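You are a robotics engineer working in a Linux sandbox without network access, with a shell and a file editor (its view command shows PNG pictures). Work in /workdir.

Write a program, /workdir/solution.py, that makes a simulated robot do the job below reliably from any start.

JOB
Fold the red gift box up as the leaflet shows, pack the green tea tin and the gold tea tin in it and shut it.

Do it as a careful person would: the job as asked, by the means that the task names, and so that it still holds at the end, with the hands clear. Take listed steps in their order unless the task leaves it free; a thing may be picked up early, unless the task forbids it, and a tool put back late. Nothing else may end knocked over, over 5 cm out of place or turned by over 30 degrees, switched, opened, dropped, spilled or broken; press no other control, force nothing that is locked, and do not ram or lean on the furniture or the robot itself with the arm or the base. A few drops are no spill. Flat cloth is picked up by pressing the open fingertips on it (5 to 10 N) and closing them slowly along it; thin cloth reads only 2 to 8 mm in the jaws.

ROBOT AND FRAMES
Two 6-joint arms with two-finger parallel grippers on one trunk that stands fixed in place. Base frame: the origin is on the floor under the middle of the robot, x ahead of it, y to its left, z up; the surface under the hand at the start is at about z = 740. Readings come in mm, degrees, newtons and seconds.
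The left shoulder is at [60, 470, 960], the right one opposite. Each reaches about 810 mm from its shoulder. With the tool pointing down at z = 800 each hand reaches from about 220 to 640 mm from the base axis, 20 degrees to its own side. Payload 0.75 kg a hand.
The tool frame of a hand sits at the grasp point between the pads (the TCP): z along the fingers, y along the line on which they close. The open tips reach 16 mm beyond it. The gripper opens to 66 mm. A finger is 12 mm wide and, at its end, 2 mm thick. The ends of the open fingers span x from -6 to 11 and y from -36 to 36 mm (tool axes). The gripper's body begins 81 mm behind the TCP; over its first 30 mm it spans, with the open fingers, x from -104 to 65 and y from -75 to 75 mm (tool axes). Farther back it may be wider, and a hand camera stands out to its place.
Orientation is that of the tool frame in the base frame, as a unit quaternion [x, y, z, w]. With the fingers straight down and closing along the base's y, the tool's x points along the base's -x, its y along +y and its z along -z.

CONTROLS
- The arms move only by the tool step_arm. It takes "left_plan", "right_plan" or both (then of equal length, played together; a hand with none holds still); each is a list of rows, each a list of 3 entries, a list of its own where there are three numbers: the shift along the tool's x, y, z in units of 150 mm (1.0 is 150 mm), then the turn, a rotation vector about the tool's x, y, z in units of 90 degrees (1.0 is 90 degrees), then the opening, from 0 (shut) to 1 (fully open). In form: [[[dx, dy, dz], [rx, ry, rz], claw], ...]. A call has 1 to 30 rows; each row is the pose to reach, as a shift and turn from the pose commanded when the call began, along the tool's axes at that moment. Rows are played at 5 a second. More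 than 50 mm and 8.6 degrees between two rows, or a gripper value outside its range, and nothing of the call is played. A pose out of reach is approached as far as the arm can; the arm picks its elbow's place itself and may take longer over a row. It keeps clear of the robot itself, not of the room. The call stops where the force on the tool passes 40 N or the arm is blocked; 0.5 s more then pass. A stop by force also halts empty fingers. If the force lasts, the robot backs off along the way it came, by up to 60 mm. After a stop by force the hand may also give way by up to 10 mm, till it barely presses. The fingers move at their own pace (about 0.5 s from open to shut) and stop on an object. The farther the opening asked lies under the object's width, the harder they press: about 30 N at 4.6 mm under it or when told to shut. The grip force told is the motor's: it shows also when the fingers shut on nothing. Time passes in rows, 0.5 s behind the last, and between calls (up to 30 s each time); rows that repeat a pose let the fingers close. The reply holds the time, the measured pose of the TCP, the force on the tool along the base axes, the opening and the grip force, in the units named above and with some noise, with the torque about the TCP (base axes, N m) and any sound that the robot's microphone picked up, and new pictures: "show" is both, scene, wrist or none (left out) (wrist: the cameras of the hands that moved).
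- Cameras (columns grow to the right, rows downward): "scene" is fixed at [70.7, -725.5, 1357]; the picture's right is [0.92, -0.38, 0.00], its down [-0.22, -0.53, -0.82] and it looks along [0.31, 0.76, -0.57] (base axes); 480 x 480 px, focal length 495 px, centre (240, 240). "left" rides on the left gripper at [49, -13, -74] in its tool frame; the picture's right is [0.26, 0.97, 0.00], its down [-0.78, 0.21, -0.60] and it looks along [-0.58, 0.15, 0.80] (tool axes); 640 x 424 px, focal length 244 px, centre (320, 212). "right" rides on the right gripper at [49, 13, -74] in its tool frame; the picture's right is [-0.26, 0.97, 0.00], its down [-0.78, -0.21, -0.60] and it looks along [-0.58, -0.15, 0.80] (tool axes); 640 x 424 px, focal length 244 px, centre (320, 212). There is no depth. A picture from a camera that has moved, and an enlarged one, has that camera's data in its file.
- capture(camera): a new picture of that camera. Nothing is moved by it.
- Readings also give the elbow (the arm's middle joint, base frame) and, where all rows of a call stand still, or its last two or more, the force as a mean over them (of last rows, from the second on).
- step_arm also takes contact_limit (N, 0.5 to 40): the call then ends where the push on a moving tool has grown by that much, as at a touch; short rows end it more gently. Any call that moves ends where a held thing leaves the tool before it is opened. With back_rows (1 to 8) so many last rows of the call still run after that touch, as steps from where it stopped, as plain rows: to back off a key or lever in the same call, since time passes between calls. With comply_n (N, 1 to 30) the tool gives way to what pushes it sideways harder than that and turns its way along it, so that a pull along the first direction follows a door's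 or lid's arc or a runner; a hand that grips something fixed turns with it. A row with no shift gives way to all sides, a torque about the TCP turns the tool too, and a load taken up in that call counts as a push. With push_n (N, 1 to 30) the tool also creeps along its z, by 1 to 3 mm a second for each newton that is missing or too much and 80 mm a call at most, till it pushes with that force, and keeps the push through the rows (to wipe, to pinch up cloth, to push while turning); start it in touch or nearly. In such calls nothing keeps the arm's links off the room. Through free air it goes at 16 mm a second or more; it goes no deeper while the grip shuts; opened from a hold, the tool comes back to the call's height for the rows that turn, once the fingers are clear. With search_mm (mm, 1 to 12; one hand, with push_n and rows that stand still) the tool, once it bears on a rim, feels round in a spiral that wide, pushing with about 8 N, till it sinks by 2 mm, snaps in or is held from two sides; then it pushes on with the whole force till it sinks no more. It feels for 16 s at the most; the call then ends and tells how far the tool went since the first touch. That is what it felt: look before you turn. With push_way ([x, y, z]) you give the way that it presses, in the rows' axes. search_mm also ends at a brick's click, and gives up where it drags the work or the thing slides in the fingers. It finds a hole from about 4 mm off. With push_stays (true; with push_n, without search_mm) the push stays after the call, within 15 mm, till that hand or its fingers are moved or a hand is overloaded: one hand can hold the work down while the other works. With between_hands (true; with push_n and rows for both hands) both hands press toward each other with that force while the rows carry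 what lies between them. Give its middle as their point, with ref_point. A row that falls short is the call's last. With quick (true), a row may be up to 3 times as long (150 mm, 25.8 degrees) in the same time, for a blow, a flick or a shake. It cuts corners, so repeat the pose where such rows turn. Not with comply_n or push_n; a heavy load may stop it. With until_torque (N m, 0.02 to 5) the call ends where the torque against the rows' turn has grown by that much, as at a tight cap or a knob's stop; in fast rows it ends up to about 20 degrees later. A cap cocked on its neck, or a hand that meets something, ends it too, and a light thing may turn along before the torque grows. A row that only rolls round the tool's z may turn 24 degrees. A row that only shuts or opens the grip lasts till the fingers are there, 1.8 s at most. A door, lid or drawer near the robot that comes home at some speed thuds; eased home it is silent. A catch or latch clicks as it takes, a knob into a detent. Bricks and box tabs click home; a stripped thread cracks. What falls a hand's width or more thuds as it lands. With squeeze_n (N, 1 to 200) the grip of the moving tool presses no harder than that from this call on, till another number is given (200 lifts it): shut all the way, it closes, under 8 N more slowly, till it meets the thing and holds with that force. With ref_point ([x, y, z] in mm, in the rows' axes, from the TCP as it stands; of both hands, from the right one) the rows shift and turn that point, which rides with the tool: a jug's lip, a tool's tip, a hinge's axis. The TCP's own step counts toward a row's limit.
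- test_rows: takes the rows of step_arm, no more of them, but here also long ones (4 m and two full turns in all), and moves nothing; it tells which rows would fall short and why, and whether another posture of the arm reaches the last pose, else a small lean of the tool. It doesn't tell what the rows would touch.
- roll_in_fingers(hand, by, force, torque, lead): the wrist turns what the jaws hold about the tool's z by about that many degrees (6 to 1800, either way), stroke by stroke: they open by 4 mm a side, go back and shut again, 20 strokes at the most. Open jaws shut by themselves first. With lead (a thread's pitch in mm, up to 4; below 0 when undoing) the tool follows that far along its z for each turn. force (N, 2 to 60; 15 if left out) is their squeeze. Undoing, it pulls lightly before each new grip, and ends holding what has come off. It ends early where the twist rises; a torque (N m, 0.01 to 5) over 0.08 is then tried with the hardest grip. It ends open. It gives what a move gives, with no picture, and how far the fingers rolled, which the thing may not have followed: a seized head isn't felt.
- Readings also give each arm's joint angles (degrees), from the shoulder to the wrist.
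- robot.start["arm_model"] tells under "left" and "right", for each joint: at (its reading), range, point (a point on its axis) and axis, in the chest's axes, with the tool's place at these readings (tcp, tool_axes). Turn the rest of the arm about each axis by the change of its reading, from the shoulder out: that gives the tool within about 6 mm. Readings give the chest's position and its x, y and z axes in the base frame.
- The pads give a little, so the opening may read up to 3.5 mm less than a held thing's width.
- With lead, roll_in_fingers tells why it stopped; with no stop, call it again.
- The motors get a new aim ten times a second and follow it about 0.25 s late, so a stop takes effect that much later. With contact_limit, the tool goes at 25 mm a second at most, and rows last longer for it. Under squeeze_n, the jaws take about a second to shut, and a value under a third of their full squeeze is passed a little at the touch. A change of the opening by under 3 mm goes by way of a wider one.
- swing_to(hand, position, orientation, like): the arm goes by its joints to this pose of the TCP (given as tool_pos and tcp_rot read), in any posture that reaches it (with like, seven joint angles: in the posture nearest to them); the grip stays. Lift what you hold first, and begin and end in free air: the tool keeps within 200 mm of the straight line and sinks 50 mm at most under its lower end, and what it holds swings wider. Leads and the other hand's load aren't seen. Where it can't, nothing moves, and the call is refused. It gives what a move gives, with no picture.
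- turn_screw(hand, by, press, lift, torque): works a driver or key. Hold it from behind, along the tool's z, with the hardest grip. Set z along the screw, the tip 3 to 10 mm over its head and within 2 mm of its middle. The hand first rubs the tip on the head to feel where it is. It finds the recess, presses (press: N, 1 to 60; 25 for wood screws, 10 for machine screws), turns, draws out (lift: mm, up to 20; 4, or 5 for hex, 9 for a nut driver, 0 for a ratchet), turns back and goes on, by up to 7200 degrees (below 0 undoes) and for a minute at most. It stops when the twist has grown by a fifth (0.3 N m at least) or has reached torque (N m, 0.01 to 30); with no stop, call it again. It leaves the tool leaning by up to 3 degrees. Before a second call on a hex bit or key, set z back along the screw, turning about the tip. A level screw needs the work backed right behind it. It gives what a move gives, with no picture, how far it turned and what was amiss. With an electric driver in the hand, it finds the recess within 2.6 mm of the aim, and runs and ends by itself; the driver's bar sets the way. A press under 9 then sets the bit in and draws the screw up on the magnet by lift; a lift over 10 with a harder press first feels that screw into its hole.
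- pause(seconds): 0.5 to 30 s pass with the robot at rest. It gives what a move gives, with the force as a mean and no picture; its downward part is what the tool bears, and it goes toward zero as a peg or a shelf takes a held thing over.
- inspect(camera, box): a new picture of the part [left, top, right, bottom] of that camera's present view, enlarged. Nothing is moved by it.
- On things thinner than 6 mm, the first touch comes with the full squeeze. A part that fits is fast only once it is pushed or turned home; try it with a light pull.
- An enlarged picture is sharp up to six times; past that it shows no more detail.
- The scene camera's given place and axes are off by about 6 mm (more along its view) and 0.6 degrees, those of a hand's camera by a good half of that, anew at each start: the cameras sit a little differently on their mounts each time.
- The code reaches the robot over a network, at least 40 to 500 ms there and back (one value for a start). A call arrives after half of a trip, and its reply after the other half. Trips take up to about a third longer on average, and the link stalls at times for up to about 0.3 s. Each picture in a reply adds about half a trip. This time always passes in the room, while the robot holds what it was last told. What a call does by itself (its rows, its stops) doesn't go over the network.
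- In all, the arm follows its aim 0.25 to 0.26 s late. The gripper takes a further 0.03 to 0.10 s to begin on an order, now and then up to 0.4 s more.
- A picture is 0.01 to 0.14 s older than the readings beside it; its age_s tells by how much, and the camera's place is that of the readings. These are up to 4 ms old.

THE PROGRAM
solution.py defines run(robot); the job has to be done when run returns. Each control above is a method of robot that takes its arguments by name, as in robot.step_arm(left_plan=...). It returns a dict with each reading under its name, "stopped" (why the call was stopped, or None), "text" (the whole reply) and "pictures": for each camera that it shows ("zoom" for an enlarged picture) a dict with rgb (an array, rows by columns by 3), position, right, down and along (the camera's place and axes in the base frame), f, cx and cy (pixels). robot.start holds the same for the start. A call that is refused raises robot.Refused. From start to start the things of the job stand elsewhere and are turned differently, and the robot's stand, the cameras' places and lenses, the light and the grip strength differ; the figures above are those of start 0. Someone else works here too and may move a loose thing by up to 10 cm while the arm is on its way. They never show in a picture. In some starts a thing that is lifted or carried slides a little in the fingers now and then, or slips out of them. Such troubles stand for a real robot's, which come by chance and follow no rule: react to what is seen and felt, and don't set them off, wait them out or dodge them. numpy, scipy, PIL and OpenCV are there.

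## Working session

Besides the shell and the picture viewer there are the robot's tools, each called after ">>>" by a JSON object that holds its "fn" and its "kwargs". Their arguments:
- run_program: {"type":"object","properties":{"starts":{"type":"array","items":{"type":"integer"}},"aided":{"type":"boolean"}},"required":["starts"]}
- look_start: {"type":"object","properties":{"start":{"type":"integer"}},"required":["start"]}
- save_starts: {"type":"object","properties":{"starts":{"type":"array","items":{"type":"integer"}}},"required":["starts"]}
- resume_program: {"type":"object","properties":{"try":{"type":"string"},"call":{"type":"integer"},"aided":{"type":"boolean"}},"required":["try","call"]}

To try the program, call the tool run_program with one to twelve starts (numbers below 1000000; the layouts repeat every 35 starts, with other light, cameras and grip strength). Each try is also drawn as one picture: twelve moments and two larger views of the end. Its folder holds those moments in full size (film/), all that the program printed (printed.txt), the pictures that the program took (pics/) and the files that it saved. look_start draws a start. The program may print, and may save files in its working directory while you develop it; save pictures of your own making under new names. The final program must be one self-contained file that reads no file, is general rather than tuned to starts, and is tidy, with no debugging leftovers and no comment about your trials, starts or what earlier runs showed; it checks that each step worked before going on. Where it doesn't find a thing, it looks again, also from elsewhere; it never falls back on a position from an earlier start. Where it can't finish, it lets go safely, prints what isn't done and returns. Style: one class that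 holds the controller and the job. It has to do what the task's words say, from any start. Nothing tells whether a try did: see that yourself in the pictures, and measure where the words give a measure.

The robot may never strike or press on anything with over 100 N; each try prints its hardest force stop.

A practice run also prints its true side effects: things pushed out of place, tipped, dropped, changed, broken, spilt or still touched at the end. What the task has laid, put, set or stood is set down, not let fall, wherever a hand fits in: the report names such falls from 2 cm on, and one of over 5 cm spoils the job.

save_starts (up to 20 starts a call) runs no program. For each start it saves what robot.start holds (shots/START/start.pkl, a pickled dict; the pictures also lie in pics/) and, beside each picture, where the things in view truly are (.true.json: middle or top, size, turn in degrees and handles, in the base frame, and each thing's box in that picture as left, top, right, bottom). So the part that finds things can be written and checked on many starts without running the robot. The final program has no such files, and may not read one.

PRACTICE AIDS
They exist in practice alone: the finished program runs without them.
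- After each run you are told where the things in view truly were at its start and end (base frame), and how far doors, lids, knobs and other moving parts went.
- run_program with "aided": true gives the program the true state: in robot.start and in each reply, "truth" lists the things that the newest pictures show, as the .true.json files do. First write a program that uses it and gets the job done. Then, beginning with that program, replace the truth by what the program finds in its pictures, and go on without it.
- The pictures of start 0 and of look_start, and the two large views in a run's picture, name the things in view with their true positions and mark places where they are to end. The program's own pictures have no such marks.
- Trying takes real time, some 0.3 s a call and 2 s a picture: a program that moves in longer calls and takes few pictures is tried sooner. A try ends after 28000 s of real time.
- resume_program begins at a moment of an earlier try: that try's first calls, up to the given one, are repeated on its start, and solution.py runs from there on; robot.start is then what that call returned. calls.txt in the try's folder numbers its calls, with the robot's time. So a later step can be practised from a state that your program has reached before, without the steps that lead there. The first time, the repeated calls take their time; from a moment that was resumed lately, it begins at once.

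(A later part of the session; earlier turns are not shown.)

```bash
cd /workdir && wc -l src/* t/*.py && cat src/a_head.py
```

```text
   175 src/a_head.py
   173 src/b_arm.py
   331 src/c_see.py
   339 src/d_fold.py
    93 src/e_pack.py
   104 src/f_job.py
    13 t/a.py
    10 t/base.py
     8 t/build.py
    36 t/cal.py
    33 t/cal2.py
    70 t/ctl.py
    80 t/dev.py
    35 t/dry.py
    57 t/dry2.py
    16 t/e1.py
    23 t/e2.py
     6 t/e3.py
    28 t/geo.py
    21 t/hand.py
    26 t/kin.py
    17 t/lay.py
    26 t/lib.py
    14 t/mont.py
    19 t/plot.py
     9 t/q.py
    30 t/r1.py
     9 t/v.py
    75 t/vis.py
     7 t/w.py
    12 t/x1.py
    13 t/x10.py
    28 t/x11.py
    16 t/x12.py
    29 t/x13.py
    34 t/x14.py
    38 t/x15.py
    15 t/x16.py
    45 t/x17.py
    35 t/x18.py
    43 t/x19.py
    17 t/x2.py
    16 t/x20.py
    36 t/x21.py
    20 t/x22.py
    17 t/x23.py
    17 t/x24.py
    17 t/x25.py
    12 t/x26.py
    19 t/x27.py
    20 t/x28.py
    13 t/x29.py
    11 t/x3.py
    29 t/x30.py
    14 t/x4.py
    18 t/x5.py
    14 t/x5b.py
     4 t/x6.py
    26 t/x7.py
    11 t/x8.py
    16 t/x9.py
  2538 total
"""Folds a die-cut gift box, packs two tea tins in it and shuts it.

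Lengths are in mm, angles in degrees, forces in N. The box frame has its origin on the table
under the middle of the box's floor, x toward a side wall and y toward the lid.
"""
from functools import partial
from types import SimpleNamespace

import cv2
import numpy as np
from scipy.spatial.transform import Rotation

HANDS = ("left", "right")
SIDE_OF = {"left": 1, "right": -1}
TABLE = 740.0
UP = np.array([0.0, 0.0, 1.0])

# The hand, in tool axes; the right one is the mirror image of the left one.
OPENING = 66.0
TIP = np.array([3.6, 0.0, 16.0])
CAMERA_AT = np.array([48.6, -13.0, -73.8])
CAMERA_AXES = np.array([[0.2562, -0.7758, -0.5766], [0.9666, 0.2054, 0.1530], [-0.0003, -0.5965, 0.8026]])
FINGER_EDGES = [((9.5, 8.0, 7.5), (8.4, 0.4, 15.6)), ((8.4, 0.0, 16.0), (-1.2, 0.0, 16.0)),
                ((-1.2, 0.0, 16.0), (-4.2, 0.0, -4.0))]
JOINT_STIFFNESS = np.array([2.5, 5.0, 5.5, 0.8, 1.5, 0.5])  # N m per degree


def mirror_x(outline):
    return [(-x, y) for x, y in outline[::-1]]


def mirror_y(outline):
    return [(x, -y) for x, y in outline[::-1]]


def both_halves(outline):
    return outline + mirror_x(outline)


# The flat blank. Each panel: its parent, a point on its crease, the crease's axis, its outline.
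CARD = 2.8
SIDE = [(86.5, -78.2), (139.7, -78.2), (139.7, 78.2), (86.5, 78.2)]
EAR = [(89.5, 78.2), (138.1, 78.2), (138.1, 119.3), (127, 138), (89.5, 138)]
WING = [(82.2, 140), (96, 146), (111.3, 163), (126.6, 190), (126.6, 265), (82.2, 281)]
PANELS = {
    "floor": (None, None, None, both_halves([(86.5, -81.6), (86.5, 81.6)])),
    "side+": ("floor", (86.5, 0), (0, -1), SIDE),
    "side-": ("floor", (-86.5, 0), (0, 1), mirror_x(SIDE)),
    "front ear+": ("side+", (0, -78.2), (-1, 0), mirror_y(EAR)),
    "front ear-": ("side-", (0, -78.2), (-1, 0), mirror_x(mirror_y(EAR))),
    "back ear+": ("side+", (0, 78.2), (1, 0), EAR),
    "back ear-": ("side-", (0, 78.2), (1, 0), mirror_x(EAR)),
    "front": ("floor", (0, -81.6), (-1, 0), both_halves([(87, -134.7), (87, -81.6)])),
    "top": ("front", (0, -134.7), (-1, 0), both_halves([(84, -141.4), (84, -134.7)])),
    "inner": ("top", (0, -141.4), (-1, 0), both_halves(
        [(31, -193.3), (33, -196.3), (63, -196.3), (65, -193.3), (82.8, -193.3), (82.8, -141.4)])),
    "back": ("floor", (0, 81.6), (1, 0), both_halves([(86.5, 81.6), (86.5, 134.7)])),
    "lid": ("back", (0, 134.7), (1, 0), both_halves([(82.2, 134.7), (82.2, 287.7)])),
    "wing+": ("lid", (82.2, 0), (0, -1), WING),
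    "wing-": ("lid", (-82.2, 0), (0, 1), mirror_x(WING)),
    "flap": ("lid", (0, 287.7), (1, 0), both_halves([(76.7, 287.7), (65.7, 332.7)])),
}
NAMES = list(PANELS)
CREASES = NAMES[1:]
TIN_OUTLINE = [(28, -60), (28, 60), (-28, 60), (-28, -60)]
TIN_HEIGHT = 20.0
GRASP_HEIGHT = 7.0
SLOT_X = 33.0

# Poses in which the hands are calibrated: x, y to the hand's own side, z, and the attitude's angles.
SURVEY = [(350, 170, 940, -45, 10, 0), (400, 150, 860, -65, 35, -60), (400, 140, 860, -30, 30, 70)]

# The roll of the front wall. Each key: the angles of front wall, top and inner wall, the fingertip's distance
# from the inner wall's crease, the hand's lean, its opening, and its push toward the lid and upward.
ROLL = np.array([(0, 3, 4, 44, 36, 0, 0, 0), (6, 9, 14, 44, 36, 0, 1, 1), (25, 12, 14, 39, 42, 0, 1, 1),
                 (45, 12, 12, 37, 45, 54, 1, 1), (60, 12, 10, 37, 45, 54, 1, 1), (75, 12, 10, 37, 45, 54, 1, 1),
                 (90, 14, 10, 37, 45, 54, 1, 0), (90, 33, 22, 38, 45, 57, 1, -2), (90, 60, 30, 36, 36, 56, 1, -3),
                 (90, 75, 45, 35, 20, 43, 1, -3), (90, 80, 68, 34, 0, 31, 1, -2)], float)

# Places in the estimated state: per arm six joint offsets and its camera's shift and turn,
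# the scene camera's shift and turn, the box's x, y and yaw, and the angles of the creases.
SLOT = {"left": slice(0, 12), "right": slice(12, 24), "scene": slice(24, 30), "box": slice(30, 33)}
SLOT.update({name: 33 + k for k, name in enumerate(CREASES)})
STATE_SIZE = 33 + len(CREASES)


class Failure(Exception):
    """A step of the job could not be done."""


def vec(*values):
    return np.array(values, float)


def norm(v):
    return float(np.linalg.norm(v))


def unit(v):
    return np.asarray(v, float) / norm(v)


def turn(degrees):
    """Rotation matrix of a rotation vector in degrees."""
    return Rotation.from_rotvec(np.radians(degrees)).as_matrix()


def turn_of(matrix):
    return np.degrees(Rotation.from_matrix(matrix).as_rotvec())


def wrap(degrees):
    return (degrees + 180) % 360 - 180


def heading(v):
    return float(np.degrees(np.arctan2(v[1], v[0])))


def attitude(azimuth, tilt=0.0, roll=0.0):
    """Tool axes with the fingers leaning by tilt toward azimuth; at roll 0 the camera is underneath."""
    return turn(azimuth * UP) @ turn([0, -tilt, 0]) @ np.diag([-1.0, 1, -1]) @ turn(-roll * UP)


def project(camera, points):
    """Pixels and depths of points."""
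    local = (points - camera.at) @ camera.axes
    return camera.centre + camera.f * local[..., :2] / np.maximum(local[..., 2:], 1), local[..., 2]


def sample(image, pixels):
    pixels = np.clip(np.atleast_3d(pixels.T).T, -9, 9000).astype(np.float32)
    return cv2.remap(image, pixels[..., 0], pixels[..., 1], cv2.INTER_LINEAR,
                     borderMode=cv2.BORDER_CONSTANT, borderValue=np.nan)


def enclosed(row_sums, pixels):
    """The sum of an image within the hull of some pixels, from its running sums along the rows."""
    hull = cv2.convexHull(np.clip(pixels, -2000, 3000).astype(np.float32))[:, 0]
    sides = np.roll(hull, -1, 0) - hull
    spots = hull[:, None] + sides[:, None] * np.linspace(0.005, 0.995, 100)[:, None] - [0.5, 0]
    return float(sample(row_sums, np.clip(spots, 0, np.array(row_sums.shape[::-1]) - 1.01)).mean(1) @ sides[:, 1])


def climb(score, values, steps, scales):
    """Seeks the best score by changing one value at a time, in ever smaller steps."""
    best = score(values)
    for scale in scales:
        for _ in range(8):
            before = best
            for step in np.vstack([np.diag(steps), -np.diag(steps)]) * scale:
                better = score(values + step)
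                if better > best:
                    best, values = better, values + step
            if best == before:
                break
    return values


class GiftBoxJob:
    """The controller of both arms, the estimate of the scene, and the steps of the job."""

    def __init__(self, robot):
        self.robot = robot
        self.arms = {hand: self.make_arm(hand, robot.start) for hand in HANDS}
        self.state = np.zeros(STATE_SIZE)
        per_arm = [1.2, 1, 1, 4, 1.5, 3, 4, 4, 4, 0.4, 0.4, 0.4]
        self.covariance = np.diag(np.square(per_arm * 2 + [6, 6, 6, 0.5, 0.5, 0.5] + [50, 50, 10] + [0.2] * 14))
        self.heard, self.table_hue, self.tins = "", {}, {}
        self.note(robot.start)
        for arm in self.arms.values():
            arm.commanded = arm.read_pose
            arm.q = arm.read_q.copy()
        self.outline = self.outline_samples()
        self.scene = self.make_view("scene", robot.start["pictures"]["scene"])
```

```bash
cd /workdir && cat src/b_arm.py
```

```text
    # ------------------------------------------------------------------ arms

    @staticmethod
    def make_arm(hand, start):
        model, moving = start["arm_model"][hand], [0, 1, 3, 4, 5, 6]
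        chest, axes = np.array(start["chest position"]), np.array(start["chest axes"], float).T
        joint_axes = np.array(model["axis"])[moving] @ axes.T
        return SimpleNamespace(
            hand=hand, moving=moving, at=np.array(model["at"])[moving], range=np.array(model["range"])[moving],
            points=np.array(model["point"])[moving] @ axes.T + chest,
            axes=joint_axes / np.linalg.norm(joint_axes, axis=1)[:, None],
            tcp=axes @ model["tcp"] + chest,
            tool=Rotation.from_matrix(axes @ np.array(model["tool_axes"]).T).as_matrix(),
            sense=np.zeros(6), grip=1.0, push=np.zeros(3), in_step=True)

    @staticmethod
    def forward(arm, q):
        """The tool's position and axes, the Jacobian (per radian) and a point on each joint."""
        turns = turn(arm.axes * (q - arm.at)[:, None])
        axes, shift, lines, points = np.eye(3), np.zeros(3), np.zeros((6, 3)), np.zeros((6, 3))
        for j in range(6):
            lines[j], points[j] = axes @ arm.axes[j], axes @ arm.points[j] + shift
            axes = axes @ turns[j]
            shift = points[j] - axes @ arm.points[j]
        at = axes @ arm.tcp + shift
        return at, axes @ arm.tool, np.vstack([np.cross(lines, at - points).T, lines.T]), points

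    def inverse(self, arm, at, axes, q):
        """Joint angles near q for a pose, and by how much they miss it."""
        q = np.array(q, float)
        for _ in range(25):
            got, got_axes, jacobian, _ = self.forward(arm, q)
            miss = np.r_[at - got, 200 * np.radians(turn_of(axes @ got_axes.T))]
            if norm(miss) < 0.05:
                break
            jacobian[3:] *= 200
            step = np.degrees(np.linalg.solve(jacobian.T @ jacobian + 9 * np.eye(6), jacobian.T @ miss))
            q += step * min(1, 20 / (np.abs(step).max() + 1e-9))
        return q, norm(miss)

    def note(self, reply):
        self.heard += reply.get("heard") or ""
        for hand, arm in self.arms.items():
            if hand + "_tool_pos" in reply:
                arm.read_pose = (vec(*reply[hand + "_tool_pos"]),
                                 Rotation.from_quat(reply[hand + "_tcp_rot"]).as_matrix())
                angles = np.array(reply[hand + "_joint angles"])[arm.moving]
                arm.read_q = np.clip(self.inverse(arm, *arm.read_pose, angles)[0], angles - 0.15, angles + 0.15)
                arm.width = reply[hand + "_grip_width"]

    def offsets(self, hand):
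        return self.state[SLOT[hand]][:6]

    def pose(self, hand):
        """Where the tool truly is."""
        return self.forward(self.arms[hand], self.arms[hand].read_q + self.offsets(hand))[:2]

    def aim(self, hand):
        """Where the tool was last meant to be."""
        return self.forward(self.arms[hand], self.arms[hand].q + self.offsets(hand))[:2]

    def point(self, hand, ref=TIP):
        at, axes = self.pose(hand)
        return at + axes @ ref

    def lead(self, arm, q, sense, push):
        """How far the command must lead the joints to overcome their friction and to push."""
        _, _, jacobian, points = self.forward(arm, q)
        rising = vec(0.14, 0.7, 0.4, 0, 0.05, 0)
        falling = vec(-0.14, -0.1 - 0.0032 * norm((points[4] - points[1])[:2]), -0.2, 0, -0.2, 0)
        return (rising + falling + (rising - falling) * sense) / 2 + jacobian[:3].T @ push / 1000 / JOINT_STIFFNESS

    def line(self, hand, to=None, axes=None, ref=TIP, grip=None, push=None, speed=30.0, start=None, rows=1):
        """Rows that take the tool's point ref straight to a place while the tool turns to axes."""
        arm = self.arms[hand]
        at0, axes0, grip0, push0 = start or (*self.aim(hand), arm.grip, arm.push)
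        begin = at0 + axes0 @ ref
        way = np.zeros(3) if to is None else to - begin
        spin = np.zeros(3) if axes is None else turn_of(axes0.T @ axes)
        more = np.zeros(3) if push is None else push - push0
        count = max(rows, int(np.ceil(max(norm(way) / speed, norm(spin) / min(7.0, 0.7 * speed)))))
        path = []
        for part in np.arange(1, count + 1) / count:
            now = axes0 @ turn(spin * part)
            path.append((begin + way * part - now @ ref, now, grip0 if grip is None else grip, push0 + more * part))
        return path

    def route(self, hand, *legs):
        """Rows through several legs, each given as the arguments of line."""
        path = []
        for leg in legs:
            path += self.line(hand, start=path[-1] if path else None, **leg)
        return path

    def go(self, hand, to=None, axes=None, free=False, **leg):
        return self.play({hand: self.line(hand, to, axes, **leg)}, free)

    def joint_path(self, hand, path, q=None):
        """Joint readings along a path of true poses, or None where the arm cannot follow it."""
        arm, offsets, joints = self.arms[hand], self.offsets(hand), []
        q = arm.q if q is None else q
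        for at, axes, *_ in path:
            q, miss = self.inverse(arm, at, axes, q + offsets)
            q -= offsets
            if miss > 1 or q[2] < 27 or np.any(q < arm.range[:, 0] + 2) or np.any(q > arm.range[:, 1] - 2):
                return None
            joints.append(q)
        return joints

    def room(self, hand, axes, spots):
        """How many degrees the joints keep from their limits and the wrist from its straight pose."""
        joints = self.joint_path(hand, [(spot - axes @ TIP, axes) for spot in spots])
        return min(min(70 - q[1], (q[2] - 27) / 2, abs(q[4]) - 8) for q in joints) if joints else -99

    def easiest(self, hand, stances, *spots):
        """The first of several tool axes that leaves the joints enough room, or else the one that leaves most."""
        return max(stances, key=lambda axes: min(self.room(hand, axes, spots), 7))

    def play(self, paths, free=False):
        """Plays paths of true poses. After a free one, the readings correct the tracked command."""
        count, commands = max(len(path) for path in paths.values()), {}
        plans = {hand: self.joint_path(hand, path) for hand, path in paths.items()}
        for hand, joints in plans.items():
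            if joints is None:
                raise Failure(f"the {hand} arm does not reach")
        for hand, path in paths.items():
            arm, commands[hand] = self.arms[hand], []
            for q, (_, _, grip, push) in zip(plans[hand], path):
                arm.sense = np.clip(arm.sense + (q - arm.q) / 0.12, -1, 1)
                arm.q, arm.grip, arm.push = q, grip, push
                commands[hand].append((*self.forward(arm, q + self.lead(arm, q, arm.sense, push))[:2], grip))
            commands[hand] += commands[hand][-1:] * (count - len(path))
        done = self.send(commands)
        for hand in paths:
            arm = self.arms[hand]
            if not done:
                arm.q, arm.push, arm.commanded, arm.in_step = arm.read_q.copy(), np.zeros(3), arm.read_pose, False
            elif free:
                at, axes = self.forward(arm, arm.read_q + self.lead(arm, arm.read_q, arm.sense, arm.push))[:2]
                gain, (old_at, old_axes) = 0.3 if arm.in_step else 1.0, arm.commanded
                arm.commanded = (old_at + gain * (at - old_at), old_axes @ turn(gain * turn_of(old_axes.T @ axes)))
                arm.in_step = True
        if not done:
            raise Failure("a move was stopped")

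    def send(self, commands):
        """Cuts commanded poses into rows and calls; tells whether all were played."""
        rows, last = {hand: [] for hand in commands}, {hand: self.arms[hand].commanded for hand in commands}
        for poses in zip(*commands.values()):
            steps = [(pose[0] - last[hand][0], turn_of(last[hand][1].T @ pose[1])) for hand, pose in zip(rows, poses)]
            parts = int(max(max(norm(shift) / 48, norm(spin) / 8.4) for shift, spin in steps)) + 1
            for hand, pose, (shift, spin) in zip(rows, poses, steps):
                at, axes = last[hand]
                rows[hand] += [(at + shift * k / parts, axes @ turn(spin * k / parts), pose[2])
                               for k in range(1, parts + 1)]
                last[hand] = pose[:2]
        while any(rows.values()):
            count, plans = 30, {}
            for hand, left_over in rows.items():
                axes = self.arms[hand].commanded[1]
                turned = [norm(turn_of(axes.T @ row[1])) > 160 for row in left_over]
                count = min(count, turned.index(True) if any(turned) else len(turned))
            for hand in rows:
                (at, axes), batch, rows[hand] = self.arms[hand].commanded, rows[hand][:count], rows[hand][count:]
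                plans[hand + "_plan"] = [[(axes.T @ (to - at) / 150).tolist(), (turn_of(axes.T @ now) / 90).tolist(),
                                          float(grip)] for to, now, grip in batch]
                self.arms[hand].commanded = batch[-1][:2]
            reply = self.robot.step_arm(**plans)
            self.note(reply)
            if reply["stopped"] or "out of reach" in reply["text"]:
                return False
        return True
```

```bash
cd /workdir && cat src/c_see.py
```

```text
    # ------------------------------------------------------------------ seeing the box

    def box_frames(self, state=None):
        """For each panel the rotation and shift from the flat blank (z = 0 in mid card) to the base frame."""
        state = self.state if state is None else state
        x, y, yaw = state[SLOT["box"]]
        frames = {"floor": (turn(yaw * UP), vec(x, y, TABLE + CARD / 2))}
        for name in CREASES:
            parent, pivot, axis, _ = PANELS[name]
            (axes, at), pivot, fold = frames[parent], vec(*pivot, 0), turn(state[SLOT[name]] * vec(*axis, 0))
            frames[name] = (axes @ fold, at + axes @ (pivot - fold @ pivot))
        return frames

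    def on_box(self, x, y, z=0.0):
        """A point of the box frame in the base frame."""
        box = self.state[SLOT["box"]]
        return turn(box[2] * UP) @ vec(x, y, z) + vec(box[0], box[1], TABLE)

    def in_box(self, point):
        return turn(-self.state[SLOT["box"]][2] * UP) @ (point - self.on_box(0, 0))

    def along_box(self, x, y, z=0.0):
        return self.on_box(x, y, z) - self.on_box(0, 0)

    def angle(self, name):
        return self.state[SLOT[name]]

    def expect(self, name, angle, spread):
        """Forgets what was known of a crease."""
        slot = SLOT[name]
        self.state[slot] = angle
        self.covariance[slot, :] = self.covariance[:, slot] = 0
        self.covariance[slot, slot] = spread ** 2

    @staticmethod
    def outline_samples():
        """Points along the panels' edges: panel numbers, places and directions."""
        rows = []
        for number, name in enumerate(NAMES):
            corners = np.array(PANELS[name][3], float)
            for a, b in zip(corners, np.roll(corners, -1, 0)):
                count = int(norm(b - a) / 4.5)
                rows += [(number, *(a + (b - a) * (k + 0.5) / count), 0, *unit(b - a), 0) for k in range(count)]
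        rows = np.array(rows)
        return SimpleNamespace(panel=rows[:, 0].astype(int), at=rows[:, 1:4], along=rows[:, 4:7])

    @staticmethod
    def faces(camera, frames):
        """The frames of those faces of the panels that a camera sees; the card's cut edges are not red."""
        return [(axes, at + CARD / 2 * axes[:, 2] * np.sign((camera.at - at) @ axes[:, 2]))
                for axes, at in frames.values()]

    def outline_points(self, camera, frames):
        axes, at = (np.array(part)[self.outline.panel] for part in zip(*self.faces(camera, frames)))
        return np.einsum("nij,nj->ni", axes, self.outline.at) + at, np.einsum("nij,nj->ni", axes, self.outline.along)

    def make_view(self, name, picture):
        rgb = cv2.GaussianBlur(picture["rgb"].astype(np.float32), (0, 0), 0.7)
        bright = rgb.max(2)
        red = (rgb[..., 0] - rgb[..., 1:].max(2)) / (bright + 12)
        view = SimpleNamespace(name=name, picture=picture, rgb=rgb, bright=bright, red=red, slack=np.zeros(6),
                               card=(red > 0.3).astype(np.float32) - ((red < 0.22) & (bright > 70)))
        if name in HANDS:
            view.q, view.width = self.arms[name].read_q.copy(), self.arms[name].width
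        return view

    def take(self, name):
        reply = self.robot.capture(camera=name)
        self.note(reply)
        return self.make_view(name, reply["pictures"][name])

    def take_close(self, points):
        """An enlarged view of the scene camera's, of some points and what lies round them."""
        pixels, size = project(self.camera(self.scene), points)[0], vec(*self.scene.red.shape[::-1])
        half = min(np.ptp(pixels, axis=0).max() / 2 + 25, size.min() / 2)
        middle = np.clip((pixels.min(0) + pixels.max(0)) / 2, half, size - half)
        reply = self.robot.inspect(camera="scene", box=[int(edge) for edge in (*(middle - half), *(middle + half))])
        return self.make_view("scene", reply["pictures"]["zoom"])

    def camera(self, view, state=None):
        """The camera of a view; slack is what this one picture's place differs by from the model's."""
        own, picture = (self.state if state is None else state)[SLOT[view.name]], view.picture
        if view.name in HANDS:
            tool_at, tool_axes = self.forward(self.arms[view.name], view.q + own[:6])[:2]
            flip = SIDE_OF[view.name]
            at = tool_at + tool_axes @ (CAMERA_AT * [1, flip, 1] + own[6:9])
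            axes = tool_axes @ turn(own[9:]) @ (CAMERA_AXES * np.outer([1, flip, 1], [flip, 1, 1]))
        else:
            at = picture["position"] + own[:3]
            axes = turn(own[3:]) @ np.array([picture["right"], picture["down"], picture["along"]]).T
        return SimpleNamespace(at=at + view.slack[:3], axes=turn(view.slack[3:]) @ axes, f=picture["f"],
                               centre=vec(picture["cx"], picture["cy"]) - 0.5)

    def silhouette(self, camera, frames, shape, scale):
        """The box's mask, at a multiple of the picture's size."""
        mask = np.zeros((scale * shape[0], scale * shape[1]), np.uint8)
        for name, (axes, at) in zip(NAMES, self.faces(camera, frames)):
            corners = np.array(PANELS[name][3]) @ axes[:, :2].T + at
            depth, kept = (corners - camera.at) @ camera.axes[:, 2] - 8, []
            for k in range(len(corners)):
                if depth[k - 1] * depth[k] < 0:
                    kept.append(corners[k] + (corners[k - 1] - corners[k]) * depth[k] / (depth[k] - depth[k - 1]))
                if depth[k] > 0:
                    kept.append(corners[k])
            if len(kept) > 2:
                pixels = scale * (project(camera, np.array(kept))[0] + 0.5) - 0.5
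                cv2.fillPoly(mask, [np.round(8 * pixels).astype(np.int32)], 1, shift=3)
        return mask

    def match_outline(self, view, camera, frames, reach):
        """Samples on the box's silhouette, the edges found near them in the picture, and their normals."""
        points, along = self.outline_points(camera, frames)
        pixels, depth = project(camera, points)
        tangent = project(camera, points + along)[0] - pixels
        normal = tangent[:, ::-1] * [1, -1] / (np.linalg.norm(tangent, axis=1)[:, None] + 1e-9)
        size = np.array(view.red.shape[::-1])
        mask = self.silhouette(camera, frames, view.red.shape, 2)

        def covered(distance):
            spot = np.clip(np.round(2 * (pixels + normal * distance) + 0.5).astype(int), 0, 2 * size - 1)
            return mask[spot[:, 1], spot[:, 0]] > 0

        ahead, behind = (covered(s) | covered(2.5 * s) | covered(4 * s) for s in (1, -1))
        seen = (depth > 20) & np.all((pixels > 3) & (pixels < size - 4), axis=1)
        chosen = np.flatnonzero(seen & ((~ahead & covered(-1)) | (~behind & covered(1))))
        normal[ahead] *= -1
        if not len(chosen):
            return chosen, np.zeros((0, 2)), np.zeros((0, 2))
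        steps = np.arange(-reach - 3, reach + 3.01, 0.5)
        ray = pixels[chosen, None] + normal[chosen, None] * steps[:, None]
        red, bright = sample(view.red, ray), sample(view.bright, ray)
        level = 0.45 * (red[:, :-10] + red[:, 10:])
        edge = ((red[:, :-10] > 0.36) & (red[:, 10:] < 0.25) & (bright[:, 10:] > 0.55 * bright[:, :-10])
                & (red[:, 4:-6] >= level) & (red[:, 5:-5] < level))
        found = edge.any(1)
        rows, k = np.flatnonzero(found), np.where(edge, np.abs(steps[5:-5]), 1e9).argmin(1)[found]
        before, after = red[rows, k + 4], red[rows, k + 5]
        distance = steps[k + 4] + 0.5 * (before - level[rows, k]) / (before - after)
        chosen = chosen[found]
        return chosen, pixels[chosen] + normal[chosen] * distance[:, None], normal[chosen]

    def linearise(self, view, state, frames, reach):
        """Pixel misses of a view and their derivatives by the state and by the view's slack."""
        camera = self.camera(view, state)
        chosen, edges, normal = self.match_outline(view, camera, frames, reach)
        points = self.outline_points(camera, frames)[0][chosen]
        pixels, depth = project(camera, points)
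        local = np.c_[normal * camera.f, -np.sum(normal * (pixels - camera.centre), 1)] / depth[:, None]
        by_point = local @ camera.axes.T
        by_camera = -np.c_[by_point, np.radians(np.cross(points - camera.at, by_point))]
        by_state = np.zeros((len(chosen), STATE_SIZE))
        for slot in range(STATE_SIZE)[SLOT[view.name]]:
            moved = self.camera(view, state + 0.01 * (np.arange(STATE_SIZE) == slot))
            by_state[:, slot] = by_camera @ np.r_[moved.at - camera.at, turn_of(moved.axes @ camera.axes.T)] / 0.01
        by_state[:, SLOT["box"]] = np.c_[by_point[:, :2],
                                         np.radians(np.cross(points - frames["floor"][1], by_point)[:, 2])]
        for number, name in enumerate(NAMES):
            own = self.outline.panel[chosen] == number
            while name != "floor" and own.any():
                (parent, pivot, axis, _), (axes, at) = PANELS[name], frames[name]
                lever = np.cross(points[own] - axes @ vec(*pivot, 0) - at, by_point[own])
                by_state[own, SLOT[name]] = np.radians(lever @ axes @ vec(*axis, 0))
                name = parent
        return np.sum((pixels - edges) * normal, 1), by_state, by_camera

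    def fit(self, views, reaches=(16, 12, 8, 5, 3, 3), guess=None):
        """Refines the state by the box's outline in some views; gives state, covariance and matches."""
        state = (self.state if guess is None else guess).copy()
        size = STATE_SIZE + 6 * len(views)
        prior = np.zeros((size, size))
        prior[:STATE_SIZE, :STATE_SIZE] = np.linalg.inv(self.covariance)
        slack = [[1.2] * 3 + [0.25] * 3 if view.name in HANDS else [0.3] * 3 + [0.02] * 3 for view in views]
        prior[STATE_SIZE:, STATE_SIZE:] = np.diag(np.ravel(slack) ** -2.0)
        for view in views:
            view.slack = np.zeros(6)
        for reach in reaches:
            frames, misses, slopes = self.box_frames(state), [], []
            for k, view in enumerate(views):
                miss, by_state, by_slack = self.linearise(view, state, frames, reach)
                slope = np.zeros((len(miss), size))
                slope[:, :STATE_SIZE], slope[:, STATE_SIZE + 6 * k:STATE_SIZE + 6 * k + 6] = by_state, by_slack
                view.matches = int(np.sum(np.abs(miss) < 1.5))
                misses.append(miss)
                slopes.append(slope)
            miss, slope, step = np.concatenate(misses), np.vstack(slopes), np.zeros(size)
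            strayed = np.concatenate([state - self.state] + [view.slack for view in views])
            for _ in range(4):
                weight = 1 / (1 + ((miss + slope @ step) / (reach / 3)) ** 2) / (1 + reach / 3) ** 2
                information = prior + slope.T @ (slope * weight[:, None])
                step = -np.linalg.solve(information, prior @ strayed + slope.T @ (weight * miss))
            state += step[:STATE_SIZE]
            for k, view in enumerate(views):
                view.slack = view.slack + step[STATE_SIZE + 6 * k:][:6]
        return state, np.linalg.inv(information)[:STATE_SIZE, :STATE_SIZE], sum(view.matches for view in views)

    def agreement(self, views, state):
        """How many more red pixels than other ones the box covers; the dark robot does not count."""
        frames = self.box_frames(state)
        return sum(float(np.sum(view.card * self.silhouette(self.camera(view, state), frames, view.red.shape, 1)))
                   for view in views)

    def update(self, views, tries=1, reaches=(16, 12, 8, 5, 3, 3)):
        """Takes views into the estimate, from the best of several first guesses."""
        random, best = np.random.default_rng(0), None
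        for k in range(tries):
            guess = random.multivariate_normal(self.state, self.covariance) if k else self.state
            state, covariance, matches = self.fit(views, reaches, guess)
            score = self.agreement(views, state) if tries > 1 else 0
            if best is None or score > best[0]:
                best = (score, state, covariance, matches, [(view.slack, view.matches) for view in views])
        _, self.state, self.covariance, matches, per_view = best
        for view, (slack, count) in zip(views, per_view):
            view.slack, view.matches = slack, count
        return matches

    def look(self, *hands, shift=3.0, scan=()):
        """Finds the box anew. The creases in scan may stand at any angle; their expected one counts a little."""
        self.covariance[SLOT["box"], SLOT["box"]] += np.diag(np.square([shift, shift, shift / 2]))
        views = [self.take(hand) for hand in hands]
        views.append(self.take_close(self.outline_points(self.camera(self.scene), self.box_frames())[0]))
        slots = [*range(STATE_SIZE)[SLOT["box"]], *(SLOT[name] for name in scan)]
        steps, expected = vec(4, 4, 1.5, *[5] * len(scan)), self.state.copy()

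        def score(values):
            state = expected.copy()
            state[slots] = values
            return self.agreement(views, state) - 25 * np.abs((values - expected[slots]) / steps).sum()

        found = climb(score, expected[slots], steps, (16, 8, 4, 2, 1))
        for slot, value, step in zip(slots, found, steps):
            if abs(value - expected[slot]) > 1.5 * step:
                self.state[slot] = value
                self.covariance[slot, slot] += (2 * step) ** 2
        self.update(views, reaches=(12, 8, 5, 3, 3))
        return views

    def calibrate_mount(self, view):
        """Finds how a hand's camera sits, from the edges of the open fingers' tips."""
        slots = np.arange(STATE_SIZE)[SLOT[view.name]][6:]
        at, axes = self.forward(self.arms[view.name], view.q + self.offsets(view.name))[:2]
        points, along = [], []
        for side in (1, -1):
            for a, b in np.array(FINGER_EDGES):
                for part in np.linspace(0.2, 0.8, 8):
                    points.append(at + axes @ ((a + part * (b - a) + [0, view.width / 2, 0]) * [1, side, 1]))
                    along.append(axes @ (unit(b - a) * [1, side, 1]))
        points, along, light = np.array(points), np.array(along), np.log(view.bright + 10)

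        def seen_with(mount):
            state = self.state.copy()
            state[slots] = mount
            return project(self.camera(view, state), points)[0], project(self.camera(view, state), points + along)[0]

        mount = self.state[slots].copy()
        pixels, ahead = seen_with(mount)
        normal = (ahead - pixels)[:, ::-1] * [1, -1] / np.linalg.norm(ahead - pixels, axis=1)[:, None]
        shifts = np.mgrid[-36:37, -36:37].reshape(2, -1).T
        edges = np.zeros_like(pixels)
        for half in (slice(0, 24), slice(24, 48)):
            normal[half] *= np.sign(np.sum(normal[half] * (pixels[half] - pixels[half].mean(0)), 1))[:, None]
            spots = pixels[half] + shifts[:, None]
            contrast = sample(light, spots + 2.5 * normal[half]) - sample(light, spots - 2.5 * normal[half])
            edges[half] = spots[np.nansum(np.minimum(contrast, 0.7), 1).argmax()]
        steps = np.arange(-5, 5.01, 0.25)
        rise = np.diff(sample(view.bright, edges[:, None] + normal[:, None] * steps[:, None]))
        rise = np.maximum(rise - 0.5 * rise.max(1, keepdims=True), 0) + 1e-9
        edges += normal * (rise @ (steps[1:] - 0.125) / rise.sum(1))[:, None]
        prior = np.linalg.inv(self.covariance[np.ix_(slots, slots)])
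        for scale in (10, 3, 1, 1):
            misses = np.array([np.sum((seen_with(mount + 0.01 * nudge)[0] - edges) * normal, 1)
                               for nudge in np.eye(7, 6, -1)])
            miss, slope = misses[0], (misses[1:] - misses[0]).T / 0.01
            weight = 0.25 / (1 + (miss / scale) ** 2)
            information = prior + slope.T @ (slope * weight[:, None])
            mount -= np.linalg.solve(information, prior @ (mount - self.state[slots]) + slope.T @ (weight * miss))
        if np.mean(np.abs(miss) < 1.2) < 0.75:
            return False
        self.state[slots], self.covariance[np.ix_(slots, slots)] = mount, np.linalg.inv(information)
        return True

    def find_shape(self, views, evidence, outlines, height, yaws):
        """Where some flat outlines best cover what the views' evidence shows at a height: score, x, y and yaw."""
        cell, total, weight = 6.0, 0, 0
        xs, ys = np.meshgrid(np.arange(60, 860, cell), np.arange(-700, 700, cell))
        for view, image in zip(views, evidence):
            pixels, depth = project(self.camera(view), np.stack([xs, ys, 0 * xs + TABLE + height], -1))
            seen = np.nan_to_num(sample(image, pixels)) * (depth > 0) * (1.0 if view.name == "scene" else 0.6)
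            total, weight = total + seen, weight + np.abs(seen)
        ground, best = np.pad(total / np.maximum(weight, 0.6), 60).astype(np.float32), (-1e9,)
        for yaw in yaws:
            shape = np.zeros((121, 121), np.float32)
            for corners in outlines:
                spots = np.array(corners) @ turn(yaw * UP)[:2, :2].T / cell + 60
                cv2.fillPoly(shape, [np.round(spots * 8).astype(np.int32)], 1, shift=3)
            _, score, _, (column, row) = cv2.minMaxLoc(cv2.matchTemplate(ground, shape, cv2.TM_CCORR))
            best = max(best, (score / shape.sum(), xs[row, column], ys[row, column], yaw))
        return best[0], vec(*best[1:])

    # ------------------------------------------------------------------ seeing the tins

    def tin_evidence(self, view, colour):
        """1 where a view shows a tin's colour, -1 where it shows something else, 0 on its label and the robot."""
        red, green, blue = np.log(view.rgb + 8).transpose(2, 0, 1)
        table = (view.bright > 90) & (view.red < 0.2) & (red - blue > 0.15) & (red - blue < 0.7) & (red > green)
        if table.sum() > 8000 or view.name not in self.table_hue:
            self.table_hue[view.name] = np.median((green - blue)[table]) if table.any() else 0.25
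        yellow = green - blue - self.table_hue[view.name]
        tint = green - red - 0.3 if colour == "green" else np.minimum(yellow - 0.22, red - green + 0.1)
        hidden = (view.bright < 70) & (view.red < 0.3) | (yellow < -0.1) & (view.red < 0.15)
        return np.clip(tint / 0.12, np.where(hidden, 0, np.where(view.red > 0.3, -0.2, -1)), 1).astype(np.float32)

    @staticmethod
    def tin_corners(place, floor=0.0):
        corners = np.array([(x, y, z) for x, y in TIN_OUTLINE for z in (floor, floor + TIN_HEIGHT)])
        return corners @ turn(place[2] * UP).T + vec(*place[:2], TABLE)

    def find_tin(self, colour, views):
        """The x, y and yaw of a tin that lies flat, or None; it is told by how well its shape covers its colour."""
        evidence, cameras = [self.tin_evidence(view, colour) for view in views], [self.camera(view) for view in views]
        share, place = self.find_shape(views, evidence, [TIN_OUTLINE], TIN_HEIGHT - 4, range(0, 180, 10))
        if share < 0.42:
            return None
        sums = [np.pad(image, 1).cumsum(1) for image in evidence]
        floor = CARD * np.all(np.abs(self.in_box(vec(*place[:2], TABLE))[:2]) < 80)

        def score(place):
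            return sum(enclosed(table, project(camera, self.tin_corners(place, floor))[0] + 1)
                       for table, camera in zip(sums, cameras))

        return climb(score, place, vec(0.25, 0.25, 0.25), (16, 8, 4, 2, 1))
```

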